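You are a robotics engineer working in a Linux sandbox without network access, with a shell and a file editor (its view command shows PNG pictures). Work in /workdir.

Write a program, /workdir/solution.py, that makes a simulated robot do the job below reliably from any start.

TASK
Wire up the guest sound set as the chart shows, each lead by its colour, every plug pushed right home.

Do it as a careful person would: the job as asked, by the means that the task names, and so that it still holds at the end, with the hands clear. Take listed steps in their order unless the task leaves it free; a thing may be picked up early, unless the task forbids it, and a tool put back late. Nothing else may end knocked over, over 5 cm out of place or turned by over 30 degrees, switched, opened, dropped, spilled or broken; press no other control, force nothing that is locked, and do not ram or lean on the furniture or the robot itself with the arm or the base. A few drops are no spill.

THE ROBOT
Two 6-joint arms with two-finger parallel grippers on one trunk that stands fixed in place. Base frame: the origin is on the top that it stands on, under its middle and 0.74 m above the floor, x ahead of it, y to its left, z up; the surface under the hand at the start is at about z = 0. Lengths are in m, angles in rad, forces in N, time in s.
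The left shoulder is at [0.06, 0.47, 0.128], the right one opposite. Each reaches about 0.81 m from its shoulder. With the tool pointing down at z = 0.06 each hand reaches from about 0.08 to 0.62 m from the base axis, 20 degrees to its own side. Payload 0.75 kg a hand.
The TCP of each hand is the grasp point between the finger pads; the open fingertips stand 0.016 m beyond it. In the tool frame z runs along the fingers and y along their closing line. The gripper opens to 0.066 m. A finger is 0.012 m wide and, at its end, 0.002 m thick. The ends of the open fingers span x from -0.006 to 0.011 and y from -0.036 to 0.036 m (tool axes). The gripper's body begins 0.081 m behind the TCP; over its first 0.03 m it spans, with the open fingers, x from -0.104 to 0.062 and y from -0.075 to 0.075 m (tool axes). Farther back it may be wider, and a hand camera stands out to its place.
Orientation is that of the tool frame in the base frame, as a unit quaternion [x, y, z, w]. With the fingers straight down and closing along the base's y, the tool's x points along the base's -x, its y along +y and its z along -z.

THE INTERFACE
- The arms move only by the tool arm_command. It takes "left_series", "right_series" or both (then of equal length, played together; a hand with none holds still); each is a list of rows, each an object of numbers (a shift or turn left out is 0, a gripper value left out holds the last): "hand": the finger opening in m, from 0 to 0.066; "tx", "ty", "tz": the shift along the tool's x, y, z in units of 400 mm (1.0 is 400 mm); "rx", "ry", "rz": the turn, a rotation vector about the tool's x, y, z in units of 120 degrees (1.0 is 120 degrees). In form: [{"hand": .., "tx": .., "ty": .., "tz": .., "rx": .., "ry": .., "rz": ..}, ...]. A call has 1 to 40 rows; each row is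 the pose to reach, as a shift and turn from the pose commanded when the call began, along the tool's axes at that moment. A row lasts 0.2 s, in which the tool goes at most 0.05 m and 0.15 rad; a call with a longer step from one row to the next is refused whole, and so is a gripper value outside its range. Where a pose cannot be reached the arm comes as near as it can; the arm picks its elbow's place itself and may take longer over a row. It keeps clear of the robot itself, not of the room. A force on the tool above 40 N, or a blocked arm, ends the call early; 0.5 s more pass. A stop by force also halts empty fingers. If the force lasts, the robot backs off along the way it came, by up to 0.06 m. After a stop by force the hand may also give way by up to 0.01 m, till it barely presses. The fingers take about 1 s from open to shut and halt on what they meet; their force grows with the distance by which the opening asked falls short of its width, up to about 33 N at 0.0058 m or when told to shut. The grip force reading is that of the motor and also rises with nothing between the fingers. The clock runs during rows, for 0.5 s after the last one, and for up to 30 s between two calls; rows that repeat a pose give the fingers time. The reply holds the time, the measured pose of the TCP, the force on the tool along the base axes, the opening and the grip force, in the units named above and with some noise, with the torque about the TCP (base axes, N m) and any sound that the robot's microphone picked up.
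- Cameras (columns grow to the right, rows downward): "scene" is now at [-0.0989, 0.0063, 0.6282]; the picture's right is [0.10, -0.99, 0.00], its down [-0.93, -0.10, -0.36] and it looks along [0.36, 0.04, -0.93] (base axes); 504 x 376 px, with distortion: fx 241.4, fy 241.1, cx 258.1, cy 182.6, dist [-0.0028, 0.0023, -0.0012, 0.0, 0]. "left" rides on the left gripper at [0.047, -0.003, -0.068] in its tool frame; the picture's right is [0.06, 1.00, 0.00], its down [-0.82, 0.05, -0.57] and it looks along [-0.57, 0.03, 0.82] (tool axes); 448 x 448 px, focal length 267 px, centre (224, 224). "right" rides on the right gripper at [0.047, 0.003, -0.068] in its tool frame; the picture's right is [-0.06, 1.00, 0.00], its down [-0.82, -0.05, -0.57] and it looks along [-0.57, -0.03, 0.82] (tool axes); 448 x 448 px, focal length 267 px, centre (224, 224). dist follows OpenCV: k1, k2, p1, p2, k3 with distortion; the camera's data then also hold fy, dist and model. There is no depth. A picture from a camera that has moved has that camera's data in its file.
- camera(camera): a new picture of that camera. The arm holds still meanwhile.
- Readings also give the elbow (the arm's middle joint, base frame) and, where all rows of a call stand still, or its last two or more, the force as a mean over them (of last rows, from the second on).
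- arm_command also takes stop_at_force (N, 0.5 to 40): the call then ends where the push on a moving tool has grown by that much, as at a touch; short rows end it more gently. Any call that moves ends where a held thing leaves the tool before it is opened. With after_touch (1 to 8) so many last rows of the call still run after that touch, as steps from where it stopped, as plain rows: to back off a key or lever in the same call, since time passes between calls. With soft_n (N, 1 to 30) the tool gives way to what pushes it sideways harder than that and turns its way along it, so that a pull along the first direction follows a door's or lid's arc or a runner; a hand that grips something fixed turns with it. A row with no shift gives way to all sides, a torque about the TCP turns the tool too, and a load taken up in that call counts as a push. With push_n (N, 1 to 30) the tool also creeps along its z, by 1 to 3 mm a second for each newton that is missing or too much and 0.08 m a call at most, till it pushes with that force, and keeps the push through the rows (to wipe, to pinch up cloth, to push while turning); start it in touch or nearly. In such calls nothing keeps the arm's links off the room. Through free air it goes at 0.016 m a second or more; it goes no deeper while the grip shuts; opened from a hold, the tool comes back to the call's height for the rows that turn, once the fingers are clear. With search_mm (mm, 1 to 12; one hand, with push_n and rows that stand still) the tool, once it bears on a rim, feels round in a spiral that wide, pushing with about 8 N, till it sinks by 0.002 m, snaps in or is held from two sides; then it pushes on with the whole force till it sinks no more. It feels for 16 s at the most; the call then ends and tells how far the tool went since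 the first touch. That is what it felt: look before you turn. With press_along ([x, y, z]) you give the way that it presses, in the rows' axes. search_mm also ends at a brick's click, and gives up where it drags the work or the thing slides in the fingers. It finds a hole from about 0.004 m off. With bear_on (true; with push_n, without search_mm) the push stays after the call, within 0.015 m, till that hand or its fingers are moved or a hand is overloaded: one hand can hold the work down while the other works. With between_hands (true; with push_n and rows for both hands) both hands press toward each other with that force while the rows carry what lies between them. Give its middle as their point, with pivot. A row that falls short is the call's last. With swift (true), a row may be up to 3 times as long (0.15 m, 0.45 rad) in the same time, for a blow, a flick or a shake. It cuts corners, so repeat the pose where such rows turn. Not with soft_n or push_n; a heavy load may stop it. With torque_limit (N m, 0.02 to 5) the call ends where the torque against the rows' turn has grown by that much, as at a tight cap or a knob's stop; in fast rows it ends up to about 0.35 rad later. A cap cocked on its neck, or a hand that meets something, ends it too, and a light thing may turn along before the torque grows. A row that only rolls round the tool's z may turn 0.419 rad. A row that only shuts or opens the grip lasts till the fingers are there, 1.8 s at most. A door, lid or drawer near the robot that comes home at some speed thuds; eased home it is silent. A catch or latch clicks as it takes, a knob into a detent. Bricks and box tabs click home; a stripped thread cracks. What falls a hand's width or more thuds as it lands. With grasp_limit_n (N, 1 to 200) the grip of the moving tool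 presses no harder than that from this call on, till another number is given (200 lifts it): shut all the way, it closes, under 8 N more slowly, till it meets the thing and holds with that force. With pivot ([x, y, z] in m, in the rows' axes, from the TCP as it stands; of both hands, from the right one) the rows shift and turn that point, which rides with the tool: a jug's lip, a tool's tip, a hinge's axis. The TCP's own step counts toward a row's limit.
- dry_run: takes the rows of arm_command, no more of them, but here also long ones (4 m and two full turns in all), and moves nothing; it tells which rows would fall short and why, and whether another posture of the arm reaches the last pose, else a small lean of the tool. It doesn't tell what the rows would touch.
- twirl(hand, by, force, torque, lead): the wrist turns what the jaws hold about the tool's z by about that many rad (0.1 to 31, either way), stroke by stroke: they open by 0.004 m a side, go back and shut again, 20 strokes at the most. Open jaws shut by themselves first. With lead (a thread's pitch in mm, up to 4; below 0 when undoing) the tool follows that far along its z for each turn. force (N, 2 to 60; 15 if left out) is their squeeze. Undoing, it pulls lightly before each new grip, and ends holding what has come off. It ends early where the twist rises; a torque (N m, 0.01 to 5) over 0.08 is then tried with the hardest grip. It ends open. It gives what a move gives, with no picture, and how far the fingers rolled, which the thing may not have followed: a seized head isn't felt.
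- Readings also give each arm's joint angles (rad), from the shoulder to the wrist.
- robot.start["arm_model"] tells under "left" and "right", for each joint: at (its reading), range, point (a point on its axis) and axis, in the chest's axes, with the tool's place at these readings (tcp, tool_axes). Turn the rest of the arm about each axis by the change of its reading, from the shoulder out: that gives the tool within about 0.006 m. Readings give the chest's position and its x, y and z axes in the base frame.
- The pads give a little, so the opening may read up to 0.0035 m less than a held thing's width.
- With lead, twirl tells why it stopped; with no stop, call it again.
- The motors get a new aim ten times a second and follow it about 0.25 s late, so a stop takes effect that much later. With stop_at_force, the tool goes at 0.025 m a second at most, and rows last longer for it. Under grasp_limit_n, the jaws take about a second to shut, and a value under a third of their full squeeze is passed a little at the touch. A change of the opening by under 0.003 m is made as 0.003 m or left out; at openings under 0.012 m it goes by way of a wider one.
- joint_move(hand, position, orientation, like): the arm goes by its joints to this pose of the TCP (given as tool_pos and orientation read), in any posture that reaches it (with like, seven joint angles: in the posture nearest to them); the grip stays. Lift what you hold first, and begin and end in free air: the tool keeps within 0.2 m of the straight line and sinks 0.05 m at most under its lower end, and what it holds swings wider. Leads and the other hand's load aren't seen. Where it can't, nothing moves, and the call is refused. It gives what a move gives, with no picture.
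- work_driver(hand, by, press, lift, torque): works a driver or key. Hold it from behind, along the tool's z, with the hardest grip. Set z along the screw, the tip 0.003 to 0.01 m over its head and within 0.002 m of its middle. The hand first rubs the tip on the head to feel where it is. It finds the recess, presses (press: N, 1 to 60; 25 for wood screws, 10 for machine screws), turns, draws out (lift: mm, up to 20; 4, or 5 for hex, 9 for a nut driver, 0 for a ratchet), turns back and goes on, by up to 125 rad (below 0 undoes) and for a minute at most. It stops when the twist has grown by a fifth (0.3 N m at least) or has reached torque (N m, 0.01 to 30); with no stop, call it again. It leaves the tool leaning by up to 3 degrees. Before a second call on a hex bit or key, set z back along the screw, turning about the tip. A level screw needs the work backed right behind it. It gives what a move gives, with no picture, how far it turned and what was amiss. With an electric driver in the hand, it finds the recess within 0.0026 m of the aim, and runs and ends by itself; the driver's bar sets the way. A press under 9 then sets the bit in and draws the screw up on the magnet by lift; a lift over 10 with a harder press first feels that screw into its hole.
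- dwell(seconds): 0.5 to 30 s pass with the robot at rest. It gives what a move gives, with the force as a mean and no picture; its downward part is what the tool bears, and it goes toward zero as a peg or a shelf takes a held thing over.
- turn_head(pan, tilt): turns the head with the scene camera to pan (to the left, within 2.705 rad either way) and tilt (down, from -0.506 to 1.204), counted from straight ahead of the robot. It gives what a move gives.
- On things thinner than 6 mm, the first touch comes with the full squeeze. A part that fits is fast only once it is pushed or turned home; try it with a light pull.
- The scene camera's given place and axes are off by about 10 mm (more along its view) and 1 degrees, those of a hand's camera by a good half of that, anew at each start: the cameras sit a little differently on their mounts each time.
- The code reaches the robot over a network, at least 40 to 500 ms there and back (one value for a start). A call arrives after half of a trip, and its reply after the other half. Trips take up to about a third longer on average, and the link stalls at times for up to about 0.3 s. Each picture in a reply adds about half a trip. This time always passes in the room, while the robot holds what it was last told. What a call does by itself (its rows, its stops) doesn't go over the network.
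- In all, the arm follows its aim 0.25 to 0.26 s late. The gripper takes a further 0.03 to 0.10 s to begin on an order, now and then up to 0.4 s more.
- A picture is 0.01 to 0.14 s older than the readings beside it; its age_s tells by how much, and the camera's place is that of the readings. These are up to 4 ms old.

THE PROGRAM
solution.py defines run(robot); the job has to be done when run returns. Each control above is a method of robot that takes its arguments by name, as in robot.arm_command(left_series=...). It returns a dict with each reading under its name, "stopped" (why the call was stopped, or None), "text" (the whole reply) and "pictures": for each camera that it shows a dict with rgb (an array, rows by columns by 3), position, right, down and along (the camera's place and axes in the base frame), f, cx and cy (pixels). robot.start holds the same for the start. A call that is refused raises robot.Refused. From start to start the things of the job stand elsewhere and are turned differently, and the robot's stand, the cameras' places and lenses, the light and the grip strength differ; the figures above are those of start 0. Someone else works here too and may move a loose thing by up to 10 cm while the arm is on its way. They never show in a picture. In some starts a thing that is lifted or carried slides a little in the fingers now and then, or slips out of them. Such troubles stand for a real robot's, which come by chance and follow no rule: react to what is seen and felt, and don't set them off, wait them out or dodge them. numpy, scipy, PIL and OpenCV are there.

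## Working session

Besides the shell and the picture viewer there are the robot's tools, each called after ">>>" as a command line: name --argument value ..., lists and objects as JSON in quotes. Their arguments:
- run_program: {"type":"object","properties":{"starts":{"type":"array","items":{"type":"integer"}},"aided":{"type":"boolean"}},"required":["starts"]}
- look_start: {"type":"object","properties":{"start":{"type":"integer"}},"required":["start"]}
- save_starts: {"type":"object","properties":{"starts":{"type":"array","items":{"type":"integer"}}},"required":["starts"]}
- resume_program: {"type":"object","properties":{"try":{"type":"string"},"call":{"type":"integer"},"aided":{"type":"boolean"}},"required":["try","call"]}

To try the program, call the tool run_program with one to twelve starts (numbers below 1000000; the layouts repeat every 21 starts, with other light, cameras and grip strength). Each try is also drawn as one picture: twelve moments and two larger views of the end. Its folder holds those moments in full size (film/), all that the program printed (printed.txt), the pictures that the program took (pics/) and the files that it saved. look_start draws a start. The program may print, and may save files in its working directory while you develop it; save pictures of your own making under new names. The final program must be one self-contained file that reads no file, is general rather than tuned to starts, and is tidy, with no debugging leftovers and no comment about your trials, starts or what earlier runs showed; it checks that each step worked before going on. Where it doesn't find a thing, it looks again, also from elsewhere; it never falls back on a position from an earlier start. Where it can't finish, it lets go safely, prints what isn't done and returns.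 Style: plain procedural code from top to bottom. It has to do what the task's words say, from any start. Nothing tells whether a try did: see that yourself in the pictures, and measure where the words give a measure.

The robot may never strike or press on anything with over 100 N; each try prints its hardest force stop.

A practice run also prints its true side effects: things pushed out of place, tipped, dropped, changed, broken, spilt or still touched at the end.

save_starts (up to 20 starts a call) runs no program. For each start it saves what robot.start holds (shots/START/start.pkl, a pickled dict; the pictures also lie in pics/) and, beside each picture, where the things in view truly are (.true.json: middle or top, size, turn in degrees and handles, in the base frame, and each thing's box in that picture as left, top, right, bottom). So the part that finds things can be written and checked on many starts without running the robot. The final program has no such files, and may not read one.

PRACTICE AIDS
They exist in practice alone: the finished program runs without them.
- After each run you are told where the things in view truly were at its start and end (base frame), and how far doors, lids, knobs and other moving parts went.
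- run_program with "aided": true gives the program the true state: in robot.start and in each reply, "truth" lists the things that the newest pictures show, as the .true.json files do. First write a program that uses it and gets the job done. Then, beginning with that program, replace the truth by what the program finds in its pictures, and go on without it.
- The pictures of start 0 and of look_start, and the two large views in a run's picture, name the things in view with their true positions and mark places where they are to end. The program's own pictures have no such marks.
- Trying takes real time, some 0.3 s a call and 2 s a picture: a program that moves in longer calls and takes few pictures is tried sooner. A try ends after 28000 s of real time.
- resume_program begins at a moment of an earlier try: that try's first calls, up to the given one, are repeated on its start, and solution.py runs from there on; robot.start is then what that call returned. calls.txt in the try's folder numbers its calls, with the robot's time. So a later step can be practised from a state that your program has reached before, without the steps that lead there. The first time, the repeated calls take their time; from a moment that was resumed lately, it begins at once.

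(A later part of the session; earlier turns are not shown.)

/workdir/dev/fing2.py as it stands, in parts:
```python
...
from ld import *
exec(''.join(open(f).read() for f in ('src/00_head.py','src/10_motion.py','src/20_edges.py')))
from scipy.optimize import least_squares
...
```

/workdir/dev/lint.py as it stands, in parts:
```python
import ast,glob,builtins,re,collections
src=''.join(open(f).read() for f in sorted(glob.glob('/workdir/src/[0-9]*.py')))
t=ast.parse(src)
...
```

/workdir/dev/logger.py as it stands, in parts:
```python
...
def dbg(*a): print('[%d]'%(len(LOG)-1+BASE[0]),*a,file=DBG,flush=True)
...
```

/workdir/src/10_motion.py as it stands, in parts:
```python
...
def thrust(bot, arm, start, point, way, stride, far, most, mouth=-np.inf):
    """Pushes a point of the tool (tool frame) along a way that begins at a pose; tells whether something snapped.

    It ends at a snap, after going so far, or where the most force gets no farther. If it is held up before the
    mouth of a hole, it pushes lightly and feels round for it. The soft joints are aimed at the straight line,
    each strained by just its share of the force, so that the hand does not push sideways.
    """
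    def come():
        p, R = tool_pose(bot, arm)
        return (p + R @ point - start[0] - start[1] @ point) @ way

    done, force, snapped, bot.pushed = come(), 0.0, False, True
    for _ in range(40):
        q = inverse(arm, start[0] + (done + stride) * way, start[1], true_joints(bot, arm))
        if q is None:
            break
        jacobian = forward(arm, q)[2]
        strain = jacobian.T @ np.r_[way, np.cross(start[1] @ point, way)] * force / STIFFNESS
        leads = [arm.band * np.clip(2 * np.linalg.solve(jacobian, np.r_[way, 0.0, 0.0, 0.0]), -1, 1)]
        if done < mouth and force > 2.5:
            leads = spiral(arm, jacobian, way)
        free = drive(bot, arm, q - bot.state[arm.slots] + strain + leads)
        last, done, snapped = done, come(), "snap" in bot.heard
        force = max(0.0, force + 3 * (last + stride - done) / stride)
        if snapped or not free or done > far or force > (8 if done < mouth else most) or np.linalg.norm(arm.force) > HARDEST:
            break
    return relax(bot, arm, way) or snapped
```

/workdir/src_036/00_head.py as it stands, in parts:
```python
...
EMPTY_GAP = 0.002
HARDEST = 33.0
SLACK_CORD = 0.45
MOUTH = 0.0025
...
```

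```bash
cd /workdir && cat > /tmp/o.py <<'E'
import re,glob,sys,numpy as np
keys=['yellow jingle','yellow audio','red mic','red audio','blue headphone','blue audio','purple field','purple audio']
print(' '*14,'  '.join('%-15s'%k for k in keys))
for d in sorted(glob.glob('/workdir/runs/036_*'))+sorted(glob.glob('/workdir/runs/034_*'))+sorted(glob.glob('/workdir/runs/033_*')):
    T=open(d+'/dbg.txt').read()
    print('%-14s'%d.split('/')[-1],'  '.join('%-15s'%','.join(re.findall(r'INSPECT %s[a-z ]* True out ([-\d.]+)'%k,T)[-3:]) for k in keys))
E
python3 /tmp/o.py
```

```text
               yellow jingle    yellow audio     red mic          red audio        blue headphone   blue audio       purple field     purple audio   
036_start5019  -1.1,-0.5        -0.4,-0.3        -0.3,-0.3        -0.5,-0.2        -0.8,-0.6        -0.7,-0.3        0.1,-0.6         0.0,0.5        
036_start5041  -0.7,-0.8        -0.3,-0.2        -0.5,-0.1        -0.4,-0.2        -0.5,0.0         -0.5,-0.2        0.4,0.3          0.2,0.3        
036_start5084  -0.2,-0.4        -0.4,0.1         -0.6,-0.6        -0.5,0.1         15.2,-0.4,-0.6   -0.4,-0.1        0.9,0.1          0.3,0.5        
036_start5127  -1.2,-0.6        -0.5,-0.2        -0.3,-0.2        -0.7,-0.2        -0.8,-0.5        -0.5,-0.3        0.0,-0.1         0.1,0.2        
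036_start5149  0.0,0.7,-0.4     -0.3,-0.1        -0.4,-0.2        -0.5,-0.3        -0.6,-0.1        -0.1,-0.1        0.4,0.1          0.1,0.4        
036_start5192  -0.8,-0.9,-0.8   -0.5,-0.4        0.5,0.5,0.6      -0.2,-0.2,-0.1   -0.0,-0.1,-0.1   0.1,0.2,0.1      0.2,0.3,0.3      0.4,0.5,0.5    
036_start5235  4.1,-0.9,-0.6    -0.6,-0.4        -0.6,-0.5        -0.4,-0.2        -0.9,-0.6        -0.6,-0.2        0.0,-0.1         0.1,0.4        
036_start5278  -0.9,-0.3        -0.3,-0.1        -0.3,-0.1        -0.5,-0.0        -0.7,-0.6        -0.5,-0.2        0.6,0.1          -0.2,0.5       
036_start5343  -0.8,-0.6        -0.5,-0.3        0.8,-0.4,-0.3    -0.4,-0.2        -0.5,-0.3        -0.4,-0.1        0.3,-0.2         0.1,0.2        
036_start5451  -1.0,-0.5        -0.4,-0.2        -0.6,-0.4        -0.5,-0.2        -0.2,0.1         -0.4,-0.2        0.1,0.1          -0.1,0.2       
036_start5537  -0.5,-0.9        -0.4,-0.2        0.3,0.6          -0.3,-0.1        -0.4,-0.4        -0.3,-0.1        0.6,-0.1         0.3,0.4        
036_start5602  -0.6,-0.7,-0.6   -0.2,-0.3,-0.1   0.7,0.6,0.5      -0.2,-0.1,-0.2   -0.2,0.2,0.2     -0.3,-0.1,-0.2   0.1,0.0,0.2      -0.2           
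034_start1312  -0.8,-0.4        -0.5,-0.1        -0.6,-0.5        -0.5,-0.1        -0.3,0.0         -0.4,-0.3        0.6,0.2          0.3,0.4        
034_start1413  -1.1,-0.4        -0.4,0.1         -0.2,-0.2        -0.5,-0.1        -0.6,-0.4        -0.1,-0.0        -0.1,-0.2        1.4,0.1,0.4    
034_start1514  -1.3,-0.7        -0.5,-0.3        -0.7,-0.5        -0.6,-0.2        0.1,0.3          -0.3,-0.3        -0.1,-0.1        0.3,0.4        
034_start1615  -1.2,-0.5        -0.4,-0.3        -0.5,-0.5        -0.4,-0.2        -0.7,-0.3        -0.4,-0.1        1.3,0.5,0.3      0.3,0.4        
034_start1716  -0.7,-0.6        -0.0,-0.2        -0.1,-0.0        -0.4,-0.1        0.2,0.3          -0.3,-0.2        0.2,0.1          0.4,0.3        
034_start1817  -0.7,-0.3        -0.4,-0.2        -0.1,0.2         -0.6,-0.2        -0.5,-0.4        -0.4,-0.2        0.7,0.2          0.5,0.6        
034_start1918  -1.0,-0.6        -0.4,-0.3        -0.5,-0.3        0.2,0.7          -0.3,-0.1        -0.4,-0.2        0.0,-0.1         -0.0,0.0       
034_start2019  0.1,0.0          -0.6,-0.4        0.8,1.0          0.2,0.4          -0.4,-0.3        -0.4,-0.2        0.5,0.1          0.2,0.3        
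034_start2219  -0.5,-0.5,-0.6   -0.5,-0.4,-0.3   -0.3,0.2,0.3     -0.5,-0.1,-0.0   -0.3,-0.4        -0.4,-0.2,-0.2   0.5,0.1,0.2      -0.1,-0.0,0.1  
034_start2221  -0.9,-0.6        -0.6,-0.4        0.3,0.6          -0.5,0.0         -0.7,0.0         -0.2,-0.1        -0.1,0.2         -0.1,0.0       
034_start2322  -0.4,-0.0        -0.4,-0.1        -0.5,-0.3        -0.1,-0.1        -0.6,-0.2        -0.4,-0.1        0.6,0.4          -0.1,0.0       
034_start2437  1.6,1.2,1.1      -0.5,-0.4        -0.5,-0.3,-0.4   -0.3,-0.2,-0.1   -0.6,-0.5,-0.4   -0.1,-0.0,-0.0   0.3,0.3,0.2      0.4,0.6,0.6    
033_start100   -2.3,-0.1        -0.3,-0.0        -0.4,-0.1        -0.3,-0.1        -0.6,0.1         -0.3,-0.1        0.4,0.2          -0.0,0.1       
033_start1009  1.2,0.4,0.2      -0.4,-0.0        -0.3,0.4         -0.4,-0.0        -0.7,-0.4        -0.4,-0.2        0.0,0.1          0.2,0.4        
033_start1110  -0.3,0.1         -0.5,-0.3        -0.7,-0.5        -0.4,-0.1        -0.3,-0.3        0.0,-0.1         0.2,0.3          0.0,0.2        
033_start1211  -0.5,-0.3        -0.3,-0.3        -0.8,-0.5        -0.6,-0.1        -0.6,-0.5        -0.3,-0.2        0.6,0.1          0.4,0.5        
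033_start201   -0.5,-0.4        -0.2,-0.3        -0.6,-0.4        -0.6,-0.2        -0.4,-0.3        -0.4,-0.2        0.2,0.3          -0.2,0.1       
033_start302   -0.7,-0.6        -0.5,-0.4        -0.6,-0.4        -0.0,0.4         -0.4,-0.4        -0.4,-0.2        0.1,-0.1         -0.0,0.4       
033_start403   -0.9,-0.6        -0.5,-0.3        -0.4,-0.3        -0.8,-0.3        -0.6,-0.2        -0.5,-0.2        0.3,0.3          0.1,0.2        
033_start504   -1.2,-0.7        -0.5,-0.4        -0.7,-0.4        -0.3,0.2         -0.7,-0.4        -0.1,-0.1        0.2,-0.3         0.2,0.3        
033_start605   -1.2,-0.8        -0.4,-0.4        -0.7,-0.5        -0.4,-0.2        -0.6,-0.5        -0.3,-0.2        0.0,-0.1         0.1,0.3        
033_start706   -0.1,0.1         -0.4,-0.2        -0.6,-0.4        -0.6,-0.0        -0.7,-0.3        -0.4,-0.1        0.0,-0.0         0.3,0.4        
033_start807   -0.8,-0.5        -0.4,-0.4        -0.7,-0.4        0.8,0.9          -0.6,-0.4        -0.3,-0.2        0.6,0.0          0.1,0.1        
033_start908   -1.0,-0.4        -0.5,-0.3        -0.8,-0.2        -0.6,-0.1        -0.6,-0.4        -0.1,-0.2        0.2,0.1          -0.0,0.1       
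```

```bash
cd /workdir && cat > /tmp/o.py <<'E'
import re,glob,sys,numpy as np
rows=[]
for d in sorted(glob.glob('/workdir/runs/036_*'))+sorted(glob.glob('/workdir/runs/034_*'))+sorted(glob.glob('/workdir/runs/033_*')):
    T=open(d+'/dbg.txt').read().split('\n')
    for i,l in enumerate(T):
        if 'HEARD snap' in l:
            ins=next(x for x in T[i:] if 'INSPECT' in x); m=re.search(r'INSPECT (\w+) (\w+).* out ([-\d.]+)',ins)
            rel=next(x for x in T[i:] if 'relaxed' in x)
            f=lambda s:re.sub(r'\s+',' ',s.split(']',1)[1])
            rows.append((m[1],m[2],float(m[3]),d[-4:],f(T[i-1]).split('F')[-1],f(T[i+1]),f(rel)[:28]))
for k in (('red','mic'),('blue','headphone'),('yellow','jingle')):
    R=sorted([r for r in rows if r[:2]==k],key=lambda r:-r[2])
    for r in R[:8]+R[-5:]: print(*r)
    print()
E
python3 /tmp/o.py
```

```text
red mic 0.8 5343  [-14. 2.6 -3. ]  push 9 tip [29.3 -0.3 0.3] pad [-0. -0.2] rot [ 0.2 -0.6 -0.3] F [-12.3 2.7 -1.8]  relaxed [ 3. -2.7 -3.3] [ 0
red mic 0.8 2019  [-13.3 1.6 -3.1]  push 10 tip [29. -1.2 0.9] pad [-0.8 0.3] rot [-0.1 -0.7 -0.5] F [-14.6 2.2 -2.8]  relaxed [ 2.1 -1.6 -0.5] [ 
red mic 0.5 5602  [-21.6 5.9 -0.9]  push 18 tip [30.9 0.5 1.3] pad [1. 0.7] rot [-0.3 -0.6 -0.6] F [-15.5 3.6 -4.7]  relaxed [ 1.4 -1. -4.6] [-2
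red mic 0.4 5192  [-17.2 4.2 -4.5]  push 12 tip [30.1 0.2 0.1] pad [ 0.7 -0.5] rot [ 0.1 -0.7 -0.6] F [-15. 3.8 -4. ]  relaxed [-0.6 -1.5 -2.1] [-
red mic 0.3 5537  [-15.6 2.7 -3.7]  push 11 tip [30.2 -0.1 -0. ] pad [ 0.2 -0.5] rot [ 0.2 -0.5 -0.3] F [-12.6 3.3 -1.5]  relaxed [ 1.4 -2.5 0. ] [0.
red mic 0.3 2221  [-13.6 1.6 -3.1]  push 8 tip [30.6 -0.6 0.3] pad [ 0. -0.1] rot [-0. -0.5 -0.8] F [-13.6 4.2 0. ]  relaxed [-0.2 -1.9 -1.6] [ 
red mic -0.1 1716  [-13.2 2.1 -3.1]  push 8 tip [30.2 -1. 0.4] pad [-0.6 0.2] rot [ 0.1 -0.2 -0.4] F [-12.3 5.1 2.4]  relaxed [-1.5 0.4 1.2] [ 0.
red mic -0.1 1817  [-12.8 3.2 -0.4]  push 9 tip [30.4 -1.2 0. ] pad [-0.4 -0.6] rot [ 0.5 -0.8 -0.9] F [-12.9 2.5 -1.8]  relaxed [ 2. -4.2 -1.9] [2.
red mic -0.7 t504  [-13.3 3.7 -3.5]  push 8 tip [30.6 0.1 -0.2] pad [ 0.2 -0.5] rot [ 0. -0.3 -0.2] F [-16.9 4.4 2. ]  relaxed [-4.7 1.3 1.6] [ 4.
red mic -0.7 t605  [-17.8 2.1 -3.2]  push 13 tip [32.4 -2.1 0.5] pad [-1.2 -0.5] rot [-0.2 -1.2 -1.1] F [-19.7 3.6 -2.3]  relaxed [ 0.9 -2.3 -2.1] [-
red mic -0.7 t807  [-14.9 5.2 -0.1]  push 9 tip [30.8 0.6 0.2] pad [ 0.7 -0.5] rot [ 0. -0.8 -0.2] F [-15.8 4.9 1.3]  relaxed [-0.6 -0.5 -0.1] [ 
red mic -0.8 1211  [-13.3 2.5 -2.4]  push 10 tip [31.8 -0.3 -0.7] pad [ 0.3 -1.1] rot [ 0.3 -0.4 -0.7] F [-13.7 4.4 -2.1]  relaxed [ 0.9 -1.8 -2.5] [ 
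red mic -0.8 t908  [-15.9 2.4 -4.6]  push 11 tip [31.7 -0.9 0.2] pad [-0.4 -0.3] rot [-0.2 -0.6 -0.6] F [-16.4 5.9 -1.7]  relaxed [-1.5 1.5 -2.9] [ 0

blue headphone 0.2 1716  [-20.2 -7.4 2.8]  push 15 tip [30.1 -0.8 0.5] pad [-1.3 -0.4] rot [ 0. -1.1 0.5] F [-14.1 -2.9 -5. ]  relaxed [ 1. -0.2 -1.4] [ 0
blue headphone 0.1 1514  [-15.7 -4.8 -3.7]  push 8 tip [31.4 -1.5 -1.1] pad [-1.5 -0.8] rot [-0.2 0.3 0.1] F [-15.1 -6.4 -1.4]  relaxed [-1. -1.6 -4.4] [-1
blue headphone -0.2 5192  [-15.2 -1.5 -4.4]  push 8 tip [31.6 0.1 0. ] pad [-0.3 -0.2] rot [ 0.2 -0.3 0.5] F [-14.6 -6.5 0.7]  relaxed [ 0.2 1.5 -0.1] [ 1
blue headphone -0.2 5451  [-12.6 -2.7 -4.4]  push 10 tip [30.8 -0.9 -0.8] pad [-0.8 -1.5] rot [-0.3 -0.8 -0.1] F [-13.8 -6.3 -0.5]  relaxed [-1.4 0.6 0.7] [ 0.
blue headphone -0.3 1312  [-14.9 -3.6 -6. ]  push 8 tip [30.6 0.4 -0.2] pad [-0.1 -0.1] rot [-0.3 0.1 0.5] F [-15.5 -8.1 2.6]  relaxed [-0.1 -0.7 -3.2] [ 
blue headphone -0.3 1918  [-14.1 -2.6 -3.3]  push 9 tip [31.1 -0.2 0.2] pad [-0.4 -0.4] rot [-0.1 -0.8 0.2] F [-16.8 -6.3 0.8]  relaxed [ 0.3 0.3 -2.4] [ 0
blue headphone -0.3 2219  [-13.7 -1.2 -2.9]  push 8 tip [31.2 1. -0.4] pad [ 0.7 -0.7] rot [-0.4 -0.4 0.3] F [-14.8 -5.6 2. ]  relaxed [-1.9 -2.5 -0.1] [ 
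blue headphone -0.3 1110  [-13.9 -2.8 -2.8]  push 8 tip [30.5 0.3 0.5] pad [-0.1 0.2] rot [-0.1 -0.4 0.4] F [-13. -5.6 1. ]  relaxed [0.9 3.2 1.3] [-2. 
blue headphone -0.7 t504  [-22. -10.4 0.1]  push 18 tip [33.6 -0.1 -0.8] pad [-0.6 -1.6] rot [-0.5 -0.9 0.6] F [-20.4 -5.7 -4.4]  relaxed [-0.5 -3.4 -2.5] [ 
blue headphone -0.7 t706  [-22.9 -7.4 0.7]  push 17 tip [34. -1. -0.6] pad [-1.5 -1.9] rot [-0.3 -1.5 0.6] F [-14.8 -1.3 -4.4]  relaxed [ 1.3 0. -3.5] [3. 
blue headphone -0.8 5019  [-25.8 -8.9 -1.4]  push 23 tip [33.4 -0.7 0.5] pad [-1.1 -1. ] rot [ 0.3 -1.7 0.5] F [-23.9 -3.6 -4. ]  relaxed [ 0.5 1.4 -3.2] [ 0
blue headphone -0.8 5127  [-14.9 -0.1 -5.2]  push 11 tip [31.4 0.7 1. ] pad [ 0.2 -0.1] rot [-0. -1.3 0.5] F [-15.4 -6.2 -1.3]  relaxed [0.5 0.8 0.8] [ 0. 
blue headphone -0.9 5235  [-22.5 -2.4 -4.3]  push 16 tip [38.5 3.2 -0.5] pad [ 2.6 -1.6] rot [ 0.4 -1.4 0.8] F [-19.5 -4.8 -1.9]  relaxed [-1.9 -3.4 -0.7] [ 

yellow jingle 1.2 1009  [-15.4 3.1 4.1]  push 8 tip [13.8 -1.2 0.2] pad [-0.8 0.1] rot [-0.1 -0.2 -0.7] F [-11.6 3.4 0.9]  relaxed [-1.5 1.7 -3.4] [0.
yellow jingle 0.1 2019  [-18.1 3. 3.5]  push 11 tip [15.2 -0.2 -1.4] pad [-0. -1.7] rot [ 0.2 -0.6 -0.3] F [-14.3 -0.1 -4.7]  relaxed [-0.5 -1.9 -2.6] [0
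yellow jingle 0.0 5149  [-17.2 4. -0.2]  push 10 tip [15.1 -0.3 -1.2] pad [ 0.2 -1.4] rot [ 0.3 -0.4 -1. ] F [-13.1 2.6 -2.7]  relaxed [-0.2 -0.8 -0.8] [ 
yellow jingle -0.1 t706  [-23.9 5.3 -4. ]  push 20 tip [19. -0.5 -1.1] pad [ 0.1 -1.2] rot [ 0.1 -0.2 -1.1] F [-26.7 4. -5.4]  relaxed [ 3.4 -1.6 -5.5] [ 
yellow jingle -0.2 5084  [-18.6 0.6 3.4]  push 13 tip [15.7 -0.6 -1.6] pad [-0.4 -2. ] rot [-0.1 -0.7 -0.3] F [-22.3 0.6 -1.1]  relaxed [ 0.7 -0.4 -3.2] [ 
yellow jingle -0.3 1110  [-18.9 1.5 1.5]  push 13 tip [15.8 -0.3 -0.7] pad [-0.2 -0.8] rot [-0.2 -0.3 -0.2] F [-14.7 1.9 -4.3]  relaxed [ 2.8 -1.5 -4.2] [-
yellow jingle -0.4 2322  [-18.4 5.4 1.2]  push 11 tip [16. 0.3 -0.9] pad [ 0.2 -1.1] rot [ 0.3 -0.4 0.1] F [-14.3 2.9 -5.2]  relaxed [ 0.8 -1.4 -3.4] [ 
yellow jingle -0.5 5537  [-16.2 0.4 2.6]  push 11 tip [14.7 0.2 -1.2] pad [ 0.6 -1.3] rot [-0.5 -0.3 -0.8] F [-13.5 1.3 -2.6]  relaxed [ 1.5 -0.7 -4. ] [0
yellow jingle -1.2 t504  [-17. 0.8 -2.1]  push 10 tip [16.7 -0.2 -0.6] pad [ 0.1 -0.3] rot [-0.3 0.5 -0.5] F [-15.7 -0.7 -3.8]  relaxed [ 0.8 -1.1 -4.8] [ 
yellow jingle -1.2 t605  [-14.3 3. -1.9]  push 12 tip [17.8 -1.1 -0.4] pad [-0.8 -0.6] rot [ 0. -0.3 -0.5] F [-19.1 2.2 -0.9]  relaxed [ 0.6 -1.5 -1.5] [0
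yellow jingle -1.3 5602  [-19.8 5.1 2.5]  push 14 tip [17.1 0.1 -0.9] pad [ 0.2 -1.5] rot [ 0.2 -1. -0.1] F [-15.1 1.6 -2.6]  relaxed [ 3.7 -1.1 -1.7] [-
yellow jingle -1.3 1514  [-21.3 1.3 2.2]  push 15 tip [17. -2. -1.1] pad [-1.7 -1.4] rot [-0.2 -0.5 -0.4] F [-21.4 -0.5 -0.7]  relaxed [ 2.6 1.1 -3.3] [ 1
yellow jingle -2.3 t100  [-20.1 3.5 -0.6]  push 15 tip [16.1 -0.5 0.2] pad [-0.2 -0.2] rot [ 0.2 -0.6 -0.6] F [-20.2 2.1 -3.1]  relaxed [ 1.8 -1.2 -4.8] [-
```

```bash
cd /workdir && cat > /tmp/e.py <<'E'
def rep(f,a,b):
    s=open('/workdir/src/'+f).read(); assert s.count(a)==1,(f,a); open('/workdir/src/'+f,'w').write(s.replace(a,b))
rep('10_motion.py','''        last, done, snapped = done, come(), "snap" in bot.heard
        force = max(0.0, force + 3 * (last + stride - done) / stride)
        if snapped or not free or done > far or force > (8 if done < mouth else most) or np.linalg.norm(arm.force) > HARDEST:
            break
''','''        last, done, finished, snapped = done, come(), snapped, snapped or "snap" in bot.heard
        force = max(0.0, force + 3 * (last + stride - done) / stride)
        limit = FOLLOW_THROUGH if snapped else 8 if done < mouth else most
        if finished or not free or done > far or force > limit or np.linalg.norm(arm.force) > HARDEST:
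            break
        if snapped:
            force = FOLLOW_THROUGH
''')
rep('10_motion.py','''    It ends at a snap, after going so far, or where the most force gets no farther. If it is held up before the
    mouth of a hole, it pushes lightly and feels round for it. The soft joints are aimed at the straight line,
    each strained by just its share of the force, so that the hand does not push sideways.
''','''    It ends with one firm stride after a snap, after going so far, or where the most force gets no farther. If it is
    held up before the mouth of a hole, it pushes lightly and feels round for it. The soft joints are aimed at the
    straight line, each strained by just its share of the force, so that the hand does not push sideways.
''')
rep('00_head.py','HARDEST = 33.0\n','FOLLOW_THROUGH, HARDEST = 12.0, 33.0\n')
E
python3 /tmp/e.py && python3 dev/lint.py && dev/mk.sh dev/full.py; python3 -c "
print([[n for n in range(7000+k*53,7100+k*53) if n%21==l][0] for k,l in enumerate((16,16,14,1,7,8,10,11,13,15,17,18))])"
```

```text
unused top ['run']
attrs never read {None}
lines 1545 longest 128 over130 0
[7009, 7072, 7112, 7162, 7231, 7274, 7318, 7382, 7426, 7491, 7535, 7599]
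```

>>> run_program --starts '[7009,7072,7112,7162,7231,7274,7318,7382,7426,7491,7535,7599]'

```text
start 7009: the program ran to its end; ended at 1583 s after 836 calls; force stops 0; side effects: none; picture: runs/038_start7009/film.png
truly, at the start (base frame, m): yellow lead middle [0.124, 0.243, 0.003]; yellow plug middle [0.127, 0.099, 0.006], turned -170.0 degrees; yellow plug middle [0.168, 0.106, 0.006], turned -170.0 degrees; red lead middle [0.228, 0.233, 0.003]; red plug middle [0.214, 0.082, 0.007], turned -177.0 degrees; red plug middle [0.256, 0.084, 0.007], turned -177.0 degrees; blue lead middle [0.2, -0.196, 0.004]; blue plug middle [0.167, -0.042, 0.007], turned 7.0 degrees; blue plug middle [0.21, -0.051, 0.007], turned 5.0 degrees; purple lead middle [0.253, -0.315, 0.003]; purple plug middle [0.237, -0.177, 0.006], turned -8.0 degrees; purple plug middle [0.278, -0.175, 0.006], turned 0.0 degrees; mic preamp middle [0.38, 0.205, 0.037], turned -90.0 degrees; headphone amp middle [0.37, -0.18, 0.037], turned -86.0 degrees; audio interface middle [0.343, 0.01, 0.039], turned -86.0 degrees; jingle player middle [0.359, 0.339, 0.032], turned -83.0 degrees
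truly, at the end (base frame, m): yellow lead middle [0.191, 0.218, 0.012]; yellow plug middle [0.318, 0.095, 0.03], turned -90.0 degrees; yellow plug middle [0.318, 0.341, 0.03], turned -90.0 degrees; red lead middle [0.181, 0.123, 0.013]; red plug middle [0.326, 0.04, 0.03], turned -90.0 degrees; red plug middle [0.325, 0.205, 0.03], turned -90.0 degrees; blue lead middle [0.198, -0.134, 0.014]; blue plug middle [0.326, -0.021, 0.03], turned -89.0 degrees; blue plug middle [0.326, -0.225, 0.03], turned -90.0 degrees; purple lead middle [0.14, -0.287, 0.009]; purple plug middle [0.172, -0.178, 0.011], turned -115.0 degrees; purple plug middle [0.315, -0.329, 0.03], turned -90.0 degrees; field recorder middle [0.381, -0.329, 0.031], turned -90.0 degrees; jingle player middle [0.381, 0.341, 0.032], turned -90.0 degrees; headphone amp middle [0.381, -0.225, 0.037], turned -90.0 degrees; mic preamp middle [0.38, 0.205, 0.037], turned -90.0 degrees
Not done: the purple plug is not home in the audio interface's USB socket.

start 7072: the program ran to its end; ended at 867 s after 627 calls; force stops 0; side effects: none; picture: runs/038_start7072/film.png
truly, at the start (base frame, m): yellow lead middle [0.124, 0.243, 0.003]; yellow plug middle [0.127, 0.099, 0.006], turned -170.0 degrees; yellow plug middle [0.168, 0.106, 0.006], turned -170.0 degrees; red lead middle [0.228, 0.233, 0.003]; red plug middle [0.214, 0.082, 0.007], turned -177.0 degrees; red plug middle [0.256, 0.084, 0.007], turned -177.0 degrees; blue lead middle [0.2, -0.196, 0.004]; blue plug middle [0.167, -0.042, 0.007], turned 7.0 degrees; blue plug middle [0.21, -0.051, 0.007], turned 5.0 degrees; purple lead middle [0.253, -0.315, 0.003]; purple plug middle [0.237, -0.177, 0.006], turned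 -8.0 degrees; purple plug middle [0.278, -0.175, 0.006], turned 0.0 degrees; mic preamp middle [0.38, 0.205, 0.037], turned -90.0 degrees; audio interface middle [0.343, 0.01, 0.039], turned -86.0 degrees; jingle player middle [0.359, 0.339, 0.032], turned -83.0 degrees; headphone amp middle [0.37, -0.18, 0.037], turned -86.0 degrees
truly, at the end (base frame, m): yellow lead middle [0.195, 0.225, 0.012]; yellow plug middle [0.318, 0.094, 0.03], turned -90.0 degrees; yellow plug middle [0.317, 0.34, 0.03], turned -90.0 degrees; red lead middle [0.181, 0.122, 0.012]; red plug middle [0.326, 0.039, 0.03], turned -90.0 degrees; red plug middle [0.325, 0.206, 0.03], turned -90.0 degrees; blue lead middle [0.214, -0.098, 0.014]; blue plug middle [0.326, -0.021, 0.03], turned -90.0 degrees; blue plug middle [0.326, -0.202, 0.03], turned -91.0 degrees; purple lead middle [0.192, -0.199, 0.013]; purple plug middle [0.315, -0.076, 0.03], turned -90.0 degrees; purple plug middle [0.316, -0.328, 0.03], turned -90.0 degrees; jingle player middle [0.38, 0.34, 0.032], turned -90.0 degrees; field recorder middle [0.381, -0.328, 0.031], turned -90.0 degrees; mic preamp middle [0.38, 0.205, 0.037], turned -90.0 degrees; headphone amp middle [0.381, -0.203, 0.037], turned -90.0 degrees

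start 7112: the program ran to its end; ended at 847 s after 579 calls; force stops 0; side effects: none; picture: runs/038_start7112/film.png
truly, at the start (base frame, m): yellow lead middle [0.159, 0.226, 0.003]; yellow plug middle [0.14, 0.083, 0.006], turned -179.0 degrees; yellow plug middle [0.182, 0.084, 0.006], turned -179.0 degrees; red lead middle [0.253, 0.255, 0.003]; red plug middle [0.22, 0.107, 0.007], turned 175.0 degrees; red plug middle [0.261, 0.103, 0.007], turned 175.0 degrees; blue lead middle [0.181, -0.188, 0.004]; blue plug middle [0.214, -0.041, 0.007], turned -15.0 degrees; blue plug middle [0.253, -0.054, 0.007], turned -21.0 degrees; purple lead middle [0.124, -0.131, 0.004]; purple plug middle [0.078, 0.002, 0.006], turned 11.0 degrees; purple plug middle [0.12, 0.01, 0.006], turned 7.0 degrees; headphone amp middle [0.344, -0.188, 0.037], turned -83.0 degrees; mic preamp middle [0.333, 0.211, 0.037], turned -79.0 degrees; audio interface middle [0.354, 0.014, 0.039], turned -85.0 degrees; field recorder middle [0.376, -0.321, 0.031], turned -94.0 degrees
truly, at the end (base frame, m): yellow lead middle [0.19, 0.222, 0.012]; yellow plug middle [0.318, 0.101, 0.03], turned -90.0 degrees; yellow plug middle [0.317, 0.343, 0.03], turned -90.0 degrees; red lead middle [0.182, 0.128, 0.013]; red plug middle [0.326, 0.046, 0.03], turned -90.0 degrees; red plug middle [0.326, 0.214, 0.03], turned -90.0 degrees; blue lead middle [0.232, -0.169, 0.014]; blue plug middle [0.326, -0.014, 0.03], turned -90.0 degrees; blue plug middle [0.326, -0.187, 0.03], turned -90.0 degrees; purple lead middle [0.214, -0.191, 0.02]; purple plug middle [0.315, -0.069, 0.03], turned -90.0 degrees; purple plug middle [0.315, -0.322, 0.03], turned -90.0 degrees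; jingle player middle [0.38, 0.343, 0.032], turned -90.0 degrees; field recorder middle [0.381, -0.322, 0.031], turned -90.0 degrees; mic preamp middle [0.381, 0.214, 0.037], turned -90.0 degrees; headphone amp middle [0.381, -0.187, 0.037], turned -90.0 degrees

start 7162: the program ran to its end; ended at 675 s after 460 calls; force stops 0; side effects: none; picture: runs/038_start7162/film.png
truly, at the start (base frame, m): yellow lead middle [0.225, 0.295, 0.003]; yellow plug middle [0.145, 0.176, 0.006], turned 155.0 degrees; yellow plug middle [0.183, 0.158, 0.006], turned 155.0 degrees; red lead middle [0.288, 0.298, 0.035]; red plug middle [0.233, 0.164, 0.007], turned 171.0 degrees; red plug middle [0.275, 0.158, 0.007], turned 171.0 degrees; blue lead middle [0.17, -0.26, 0.003]; blue plug middle [0.238, -0.124, 0.007], turned -35.0 degrees; blue plug middle [0.273, -0.148, 0.007], turned -35.0 degrees; purple lead middle [0.084, -0.223, 0.003]; purple plug middle [0.103, -0.083, 0.006], turned -16.0 degrees; purple plug middle [0.143, -0.094, 0.006], turned -16.0 degrees; mic preamp middle [0.367, 0.203, 0.037], turned -95.0 degrees; audio interface middle [0.38, 0.01, 0.039], turned -90.0 degrees; wiring chart middle [0.542, 0.01, 0.139], turned -90.0 degrees; headphone amp middle [0.368, -0.179, 0.037], turned -91.0 degrees
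truly, at the end (base frame, m): yellow lead middle [0.189, 0.212, 0.016]; yellow plug middle [0.318, 0.095, 0.03], turned -90.0 degrees; yellow plug middle [0.318, 0.332, 0.03], turned -89.0 degrees; red lead middle [0.214, 0.185, 0.022]; red plug middle [0.326, 0.04, 0.03], turned -90.0 degrees; red plug middle [0.326, 0.201, 0.03], turned -90.0 degrees; blue lead middle [0.181, -0.103, 0.014]; blue plug middle [0.326, -0.02, 0.03], turned -90.0 degrees; blue plug middle [0.326, -0.18, 0.03], turned -90.0 degrees; purple lead middle [0.19, -0.197, 0.013]; purple plug middle [0.315, -0.075, 0.03], turned -89.0 degrees; purple plug middle [0.316, -0.315, 0.03], turned -90.0 degrees; field recorder middle [0.381, -0.315, 0.031], turned -90.0 degrees; jingle player middle [0.381, 0.333, 0.032], turned -90.0 degrees; mic preamp middle [0.381, 0.201, 0.037], turned -90.0 degrees; headphone amp middle [0.381, -0.18, 0.037], turned -90.0 degrees

start 7231: the program ran to its end; ended at 632 s after 472 calls; force stops 0; side effects: none; picture: runs/038_start7231/film.png
truly, at the start (base frame, m): yellow lead middle [0.142, 0.188, 0.003]; yellow plug middle [0.189, 0.052, 0.006], turned -152.0 degrees; yellow plug middle [0.226, 0.071, 0.006], turned -152.0 degrees; red lead middle [0.345, 0.276, 0.003]; red plug middle [0.325, 0.126, 0.007], turned -180.0 degrees; red plug middle [0.367, 0.126, 0.007], turned -180.0 degrees; blue lead middle [0.314, -0.194, 0.003]; blue plug middle [0.352, -0.047, 0.007], turned -22.0 degrees; blue plug middle [0.391, -0.063, 0.007], turned -22.0 degrees; purple lead middle [0.192, -0.251, 0.003]; purple plug middle [0.232, -0.115, 0.006], turned -25.0 degrees; purple plug middle [0.27, -0.133, 0.006], turned -25.0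 degrees; headphone amp middle [0.467, -0.172, 0.037], turned -90.0 degrees; mic preamp middle [0.464, 0.209, 0.037], turned -84.0 degrees; audio interface middle [0.48, 0.01, 0.039], turned -90.0 degrees; field recorder middle [0.458, -0.311, 0.031], turned -106.0 degrees
truly, at the end (base frame, m): yellow lead middle [0.293, 0.217, 0.012]; yellow plug middle [0.418, 0.095, 0.03], turned -90.0 degrees; yellow plug middle [0.418, 0.353, 0.03], turned -90.0 degrees; red lead middle [0.291, 0.144, 0.014]; red plug middle [0.426, 0.04, 0.03], turned -90.0 degrees; red plug middle [0.426, 0.208, 0.03], turned -90.0 degrees; blue lead middle [0.281, -0.095, 0.013]; blue plug middle [0.426, -0.02, 0.03], turned -90.0 degrees; blue plug middle [0.426, -0.173, 0.03], turned -90.0 degrees; purple lead middle [0.29, -0.198, 0.013]; purple plug middle [0.415, -0.075, 0.03], turned -90.0 degrees; purple plug middle [0.415, -0.321, 0.03], turned -93.0 degrees; jingle player middle [0.481, 0.353, 0.032], turned -90.0 degrees; field recorder middle [0.481, -0.322, 0.031], turned -90.0 degrees; mic preamp middle [0.481, 0.208, 0.037], turned -90.0 degrees; headphone amp middle [0.481, -0.173, 0.037], turned -90.0 degrees

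start 7274: the program ran to its end; ended at 585 s after 451 calls; force stops 0; side effects: none; picture: runs/038_start7274/film.png
truly, at the start (base frame, m): yellow lead middle [0.18, 0.202, 0.003]; yellow plug middle [0.175, 0.058, 0.006], turned -174.0 degrees; yellow plug middle [0.216, 0.063, 0.006], turned -174.0 degrees; red lead middle [0.309, 0.282, 0.003]; red plug middle [0.263, 0.137, 0.007], turned 170.0 degrees; red plug middle [0.304, 0.13, 0.007], turned 171.0 degrees; blue lead middle [0.308, -0.255, 0.003]; blue plug middle [0.271, -0.117, 0.007], turned 22.0 degrees; blue plug middle [0.31, -0.101, 0.007], turned 22.0 degrees; purple lead middle [0.162, -0.183, 0.003]; purple plug middle [0.152, -0.042, 0.006], turned -4.0 degrees; purple plug middle [0.193, -0.045, 0.006], turned -4.0 degrees; headphone amp middle [0.423, -0.184, 0.037], turned -87.0 degrees; mic preamp middle [0.403, 0.198, 0.037], turned -85.0 degrees; audio interface middle [0.424, 0.003, 0.039], turned -92.0 degrees; field recorder middle [0.382, -0.315, 0.031], turned -95.0 degrees
truly, at the end (base frame, m): yellow lead middle [0.242, 0.214, 0.013]; yellow plug middle [0.368, 0.086, 0.03], turned -90.0 degrees; yellow plug middle [0.368, 0.341, 0.03], turned -90.0 degrees; red lead middle [0.232, 0.115, 0.013]; red plug middle [0.376, 0.031, 0.03], turned -90.0 degrees; red plug middle [0.376, 0.197, 0.03], turned -90.0 degrees; blue lead middle [0.241, -0.122, 0.014]; blue plug middle [0.376, -0.029, 0.03], turned -90.0 degrees; blue plug middle [0.376, -0.184, 0.03], turned -90.0 degrees; purple lead middle [0.239, -0.192, 0.012]; purple plug middle [0.365, -0.084, 0.03], turned -90.0 degrees; purple plug middle [0.365, -0.317, 0.03], turned -90.0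 degrees; jingle player middle [0.431, 0.341, 0.032], turned -90.0 degrees; field recorder middle [0.43, -0.317, 0.031], turned -90.0 degrees; mic preamp middle [0.431, 0.197, 0.037], turned -90.0 degrees; headphone amp middle [0.431, -0.184, 0.037], turned -90.0 degrees

start 7318: the program ran to its end; ended at 630 s after 446 calls; force stops 0; side effects: none; picture: runs/038_start7318/film.png
truly, at the start (base frame, m): yellow lead middle [0.128, 0.184, 0.003]; yellow plug middle [0.078, 0.049, 0.006], turned 168.0 degrees; yellow plug middle [0.119, 0.04, 0.006], turned 168.0 degrees; red lead middle [0.231, 0.249, 0.003]; red plug middle [0.223, 0.098, 0.007], turned -175.0 degrees; red plug middle [0.265, 0.101, 0.007], turned -175.0 degrees; blue lead middle [0.241, -0.229, 0.003]; blue plug middle [0.209, -0.08, 0.007], turned 4.0 degrees; blue plug middle [0.251, -0.077, 0.007], turned 4.0 degrees; purple lead middle [0.108, -0.174, 0.003]; purple plug middle [0.128, -0.034, 0.006], turned -16.0 degrees; purple plug middle [0.168, -0.046, 0.006], turned -16.0 degrees; mic preamp middle [0.38, 0.205, 0.037], turned -90.0 degrees; audio interface middle [0.348, 0.017, 0.039], turned -87.0 degrees; headphone amp middle [0.356, -0.185, 0.037], turned -92.0 degrees; jingle player middle [0.373, 0.336, 0.032], turned -94.0 degrees
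truly, at the end (base frame, m): yellow lead middle [0.188, 0.22, 0.014]; yellow plug middle [0.318, 0.102, 0.03], turned -90.0 degrees; yellow plug middle [0.317, 0.335, 0.03], turned -90.0 degrees; red lead middle [0.181, 0.128, 0.012]; red plug middle [0.326, 0.047, 0.03], turned -90.0 degrees; red plug middle [0.326, 0.205, 0.03], turned -90.0 degrees; blue lead middle [0.191, -0.118, 0.014]; blue plug middle [0.326, -0.013, 0.03], turned -90.0 degrees; blue plug middle [0.326, -0.184, 0.03], turned -90.0 degrees; purple lead middle [0.191, -0.185, 0.012]; purple plug middle [0.316, -0.068, 0.03], turned -90.0 degrees; purple plug middle [0.316, -0.315, 0.03], turned -90.0 degrees; jingle player middle [0.381, 0.335, 0.032], turned -90.0 degrees; field recorder middle [0.381, -0.315, 0.031], turned -90.0 degrees; mic preamp middle [0.381, 0.205, 0.037], turned -90.0 degrees; headphone amp middle [0.381, -0.184, 0.037], turned -90.0 degrees

start 7382: the program ran to its end; ended at 630 s after 481 calls; force stops 0; side effects: none; picture: runs/038_start7382/film.png
truly, at the start (base frame, m): yellow lead middle [0.103, 0.204, 0.003]; yellow plug middle [0.1, 0.06, 0.006], turned -173.0 degrees; yellow plug middle [0.141, 0.065, 0.006], turned -173.0 degrees; red lead middle [0.26, 0.219, 0.003]; red plug middle [0.214, 0.074, 0.007], turned 171.0 degrees; red plug middle [0.255, 0.067, 0.007], turned 171.0 degrees; blue lead middle [0.235, -0.183, 0.004]; blue plug middle [0.2, -0.038, 0.007], turned 11.0 degrees; blue plug middle [0.242, -0.03, 0.007], turned 11.0 degrees; purple lead middle [0.191, -0.238, 0.003]; purple plug middle [0.11, -0.122, 0.006], turned 27.0 degrees; purple plug middle [0.147, -0.103, 0.006], turned 27.0 degrees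; mic preamp middle [0.358, 0.196, 0.037], turned -88.0 degrees; audio interface middle [0.346, 0.008, 0.039], turned -96.0 degrees; headphone amp middle [0.373, -0.182, 0.037], turned -86.0 degrees; wiring chart middle [0.537, 0.036, 0.139], turned -88.0 degrees
truly, at the end (base frame, m): yellow lead middle [0.19, 0.208, 0.012]; yellow plug middle [0.318, 0.091, 0.03], turned -90.0 degrees; yellow plug middle [0.318, 0.337, 0.03], turned -90.0 degrees; red lead middle [0.191, 0.138, 0.014]; red plug middle [0.326, 0.036, 0.03], turned -90.0 degrees; red plug middle [0.326, 0.196, 0.03], turned -90.0 degrees; blue lead middle [0.181, -0.096, 0.013]; blue plug middle [0.326, -0.024, 0.03], turned -90.0 degrees; blue plug middle [0.326, -0.182, 0.03], turned -90.0 degrees; purple lead middle [0.189, -0.197, 0.012]; purple plug middle [0.315, -0.079, 0.03], turned -90.0 degrees; purple plug middle [0.316, -0.312, 0.03], turned -90.0 degrees; jingle player middle [0.381, 0.337, 0.032], turned -90.0 degrees; field recorder middle [0.381, -0.312, 0.031], turned -90.0 degrees; mic preamp middle [0.381, 0.196, 0.037], turned -90.0 degrees; headphone amp middle [0.381, -0.182, 0.037], turned -90.0 degrees

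start 7426: the program ran to its end; ended at 612 s after 468 calls; force stops 0; side effects: none; picture: runs/038_start7426/film.png
truly, at the start (base frame, m): yellow lead middle [0.152, 0.25, 0.005]; yellow plug middle [0.093, 0.123, 0.006], turned 168.0 degrees; yellow plug middle [0.134, 0.104, 0.006], turned 174.0 degrees; red lead middle [0.187, 0.213, 0.004]; red plug middle [0.225, 0.067, 0.007], turned -160.0 degrees; red plug middle [0.264, 0.082, 0.007], turned -155.0 degrees; blue lead middle [0.278, -0.223, 0.005]; blue plug middle [0.252, -0.078, 0.007], turned 10.0 degrees; blue plug middle [0.294, -0.07, 0.007], turned 10.0 degrees; purple lead middle [0.167, -0.169, 0.003]; purple plug middle [0.098, -0.046, 0.006], turned 21.0 degrees; purple plug middle [0.137, -0.031, 0.006], turned 21.0 degrees; mic preamp middle [0.368, 0.188, 0.037], turned -90.0 degrees; audio interface middle [0.379, 0.006, 0.039], turned -89.0 degrees; jingle player middle [0.354, 0.314, 0.032], turned -90.0 degrees; headphone amp middle [0.363, -0.184, 0.037], turned -98.0 degrees
truly, at the end (base frame, m): yellow lead middle [0.187, 0.205, 0.012]; yellow plug middle [0.318, 0.091, 0.03], turned -90.0 degrees; yellow plug middle [0.318, 0.314, 0.03], turned -90.0 degrees; red lead middle [0.18, 0.113, 0.013]; red plug middle [0.326, 0.036, 0.03], turned -90.0 degrees; red plug middle [0.326, 0.188, 0.03], turned -90.0 degrees; blue lead middle [0.18, -0.098, 0.016]; blue plug middle [0.326, -0.024, 0.03], turned -90.0 degrees; blue plug middle [0.326, -0.186, 0.03], turned -90.0 degrees; purple lead middle [0.189, -0.198, 0.013]; purple plug middle [0.315, -0.079, 0.03], turned -90.0 degrees; purple plug middle [0.315, -0.315, 0.03], turned -90.0 degrees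; jingle player middle [0.381, 0.314, 0.032], turned -90.0 degrees; field recorder middle [0.381, -0.315, 0.031], turned -90.0 degrees; mic preamp middle [0.381, 0.188, 0.037], turned -90.0 degrees; headphone amp middle [0.381, -0.186, 0.037], turned -90.0 degrees

start 7491: the program ran to its end; ended at 674 s after 472 calls; force stops 0; side effects: none; picture: runs/038_start7491/film.png
truly, at the start (base frame, m): yellow lead middle [0.128, 0.241, 0.003]; yellow plug middle [0.102, 0.1, 0.006], turned 178.0 degrees; yellow plug middle [0.143, 0.098, 0.006], turned 178.0 degrees; red lead middle [0.226, 0.307, 0.003]; red plug middle [0.216, 0.156, 0.007], turned -176.0 degrees; red plug middle [0.257, 0.159, 0.007], turned -176.0 degrees; blue lead middle [0.208, -0.204, 0.003]; blue plug middle [0.198, -0.05, 0.007], turned -14.0 degrees; blue plug middle [0.239, -0.06, 0.007], turned -14.0 degrees; purple lead middle [0.077, -0.259, 0.003]; purple plug middle [0.128, -0.128, 0.006], turned -30.0 degrees; purple plug middle [0.165, -0.149, 0.006], turned -30.0 degrees; headphone amp middle [0.346, -0.19, 0.037], turned -92.0 degrees; audio interface middle [0.361, 0.018, 0.039], turned -86.0 degrees; mic preamp middle [0.363, 0.205, 0.037], turned -91.0 degrees; wiring chart middle [0.542, 0.01, 0.139], turned -90.0 degrees
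truly, at the end (base frame, m): yellow lead middle [0.188, 0.212, 0.012]; yellow plug middle [0.318, 0.104, 0.03], turned -90.0 degrees; yellow plug middle [0.317, 0.332, 0.03], turned -90.0 degrees; red lead middle [0.189, 0.149, 0.014]; red plug middle [0.326, 0.049, 0.03], turned -90.0 degrees; red plug middle [0.326, 0.204, 0.03], turned -90.0 degrees; blue lead middle [0.183, -0.11, 0.014]; blue plug middle [0.326, -0.011, 0.03], turned -90.0 degrees; blue plug middle [0.326, -0.191, 0.03], turned -90.0 degrees; purple lead middle [0.193, -0.196, 0.012]; purple plug middle [0.315, -0.066, 0.03], turned -90.0 degrees; purple plug middle [0.316, -0.324, 0.03], turned -90.0 degrees; jingle player middle [0.38, 0.331, 0.032], turned -90.0 degrees; field recorder middle [0.381, -0.324, 0.031], turned -90.0 degrees; mic preamp middle [0.381, 0.204, 0.037], turned -90.0 degrees; headphone amp middle [0.381, -0.191, 0.037], turned -90.0 degrees

start 7535: the program ran to its end; ended at 586 s after 445 calls; force stops 0; side effects: none; picture: runs/038_start7535/film.png
truly, at the start (base frame, m): yellow lead middle [0.079, 0.2, 0.003]; yellow plug middle [0.112, 0.06, 0.006], turned -158.0 degrees; yellow plug middle [0.151, 0.075, 0.006], turned -158.0 degrees; red lead middle [0.265, 0.301, 0.003]; red plug middle [0.215, 0.158, 0.007], turned 169.0 degrees; red plug middle [0.256, 0.15, 0.007], turned 169.0 degrees; blue lead middle [0.255, -0.216, 0.003]; blue plug middle [0.212, -0.074, 0.007], turned 16.0 degrees; blue plug middle [0.253, -0.062, 0.007], turned 16.0 degrees; purple lead middle [0.172, -0.218, 0.003]; purple plug middle [0.1, -0.097, 0.006], turned 22.0 degrees; purple plug middle [0.139, -0.081, 0.006], turned 22.0 degrees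; headphone amp middle [0.375, -0.186, 0.037], turned -92.0 degrees; mic preamp middle [0.368, 0.206, 0.037], turned -94.0 degrees; audio interface middle [0.352, 0.011, 0.039], turned -85.0 degrees; field recorder middle [0.351, -0.316, 0.031], turned -89.0 degrees
truly, at the end (base frame, m): yellow lead middle [0.189, 0.21, 0.012]; yellow plug middle [0.318, 0.097, 0.03], turned -90.0 degrees; yellow plug middle [0.318, 0.335, 0.03], turned -90.0 degrees; red lead middle [0.19, 0.145, 0.014]; red plug middle [0.326, 0.042, 0.03], turned -90.0 degrees; red plug middle [0.326, 0.205, 0.03], turned -90.0 degrees; blue lead middle [0.182, -0.095, 0.013]; blue plug middle [0.326, -0.018, 0.03], turned -90.0 degrees; blue plug middle [0.326, -0.187, 0.03], turned -90.0 degrees; purple lead middle [0.19, -0.196, 0.012]; purple plug middle [0.315, -0.073, 0.03], turned -90.0 degrees; purple plug middle [0.315, -0.317, 0.03], turned -90.0 degrees; jingle player middle [0.381, 0.335, 0.032], turned -90.0 degrees; field recorder middle [0.381, -0.317, 0.031], turned -90.0 degrees; mic preamp middle [0.381, 0.205, 0.037], turned -90.0 degrees; headphone amp middle [0.381, -0.187, 0.037], turned -90.0 degrees

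start 7599: the program ran to its end; ended at 664 s after 488 calls; force stops 0; side effects: none; picture: runs/038_start7599/film.png
truly, at the start (base frame, m): yellow lead middle [0.212, 0.251, 0.003]; yellow plug middle [0.116, 0.142, 0.006], turned 150.0 degrees; yellow plug middle [0.152, 0.122, 0.006], turned 150.0 degrees; red lead middle [0.26, 0.212, 0.004]; red plug middle [0.208, 0.07, 0.007], turned 163.0 degrees; red plug middle [0.249, 0.06, 0.007], turned 169.0 degrees; blue lead middle [0.191, -0.174, 0.005]; blue plug middle [0.203, -0.022, 0.007], turned -11.0 degrees; blue plug middle [0.244, -0.032, 0.007], turned -11.0 degrees; purple lead middle [0.178, -0.191, 0.004]; purple plug middle [0.103, -0.07, 0.006], turned 21.0 degrees; purple plug middle [0.142, -0.056, 0.006], turned 24.0 degrees; headphone amp middle [0.347, -0.183, 0.037], turned -97.0 degrees; audio interface middle [0.339, 0.008, 0.039], turned -89.0 degrees; wiring chart middle [0.547, 0.0, 0.139], turned -89.0 degrees; field recorder middle [0.378, -0.313, 0.031], turned -89.0 degrees
truly, at the end (base frame, m): yellow lead middle [0.256, 0.239, 0.016]; yellow plug middle [0.318, 0.095, 0.03], turned -91.0 degrees; yellow plug middle [0.318, 0.354, 0.03], turned -89.0 degrees; red lead middle [0.248, 0.166, 0.016]; red plug middle [0.326, 0.039, 0.03], turned -90.0 degrees; red plug middle [0.325, 0.193, 0.03], turned -90.0 degrees; blue lead middle [0.194, -0.143, 0.013]; blue plug middle [0.326, -0.021, 0.03], turned -90.0 degrees; blue plug middle [0.326, -0.182, 0.03], turned -90.0 degrees; purple lead middle [0.19, -0.189, 0.014]; purple plug middle [0.315, -0.076, 0.03], turned -90.0 degrees; purple plug middle [0.315, -0.312, 0.03], turned -90.0 degrees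; jingle player middle [0.381, 0.354, 0.032], turned -90.0 degrees; field recorder middle [0.381, -0.312, 0.031], turned -90.0 degrees; mic preamp middle [0.38, 0.193, 0.037], turned -90.0 degrees; headphone amp middle [0.381, -0.182, 0.037], turned -90.0 degrees
```

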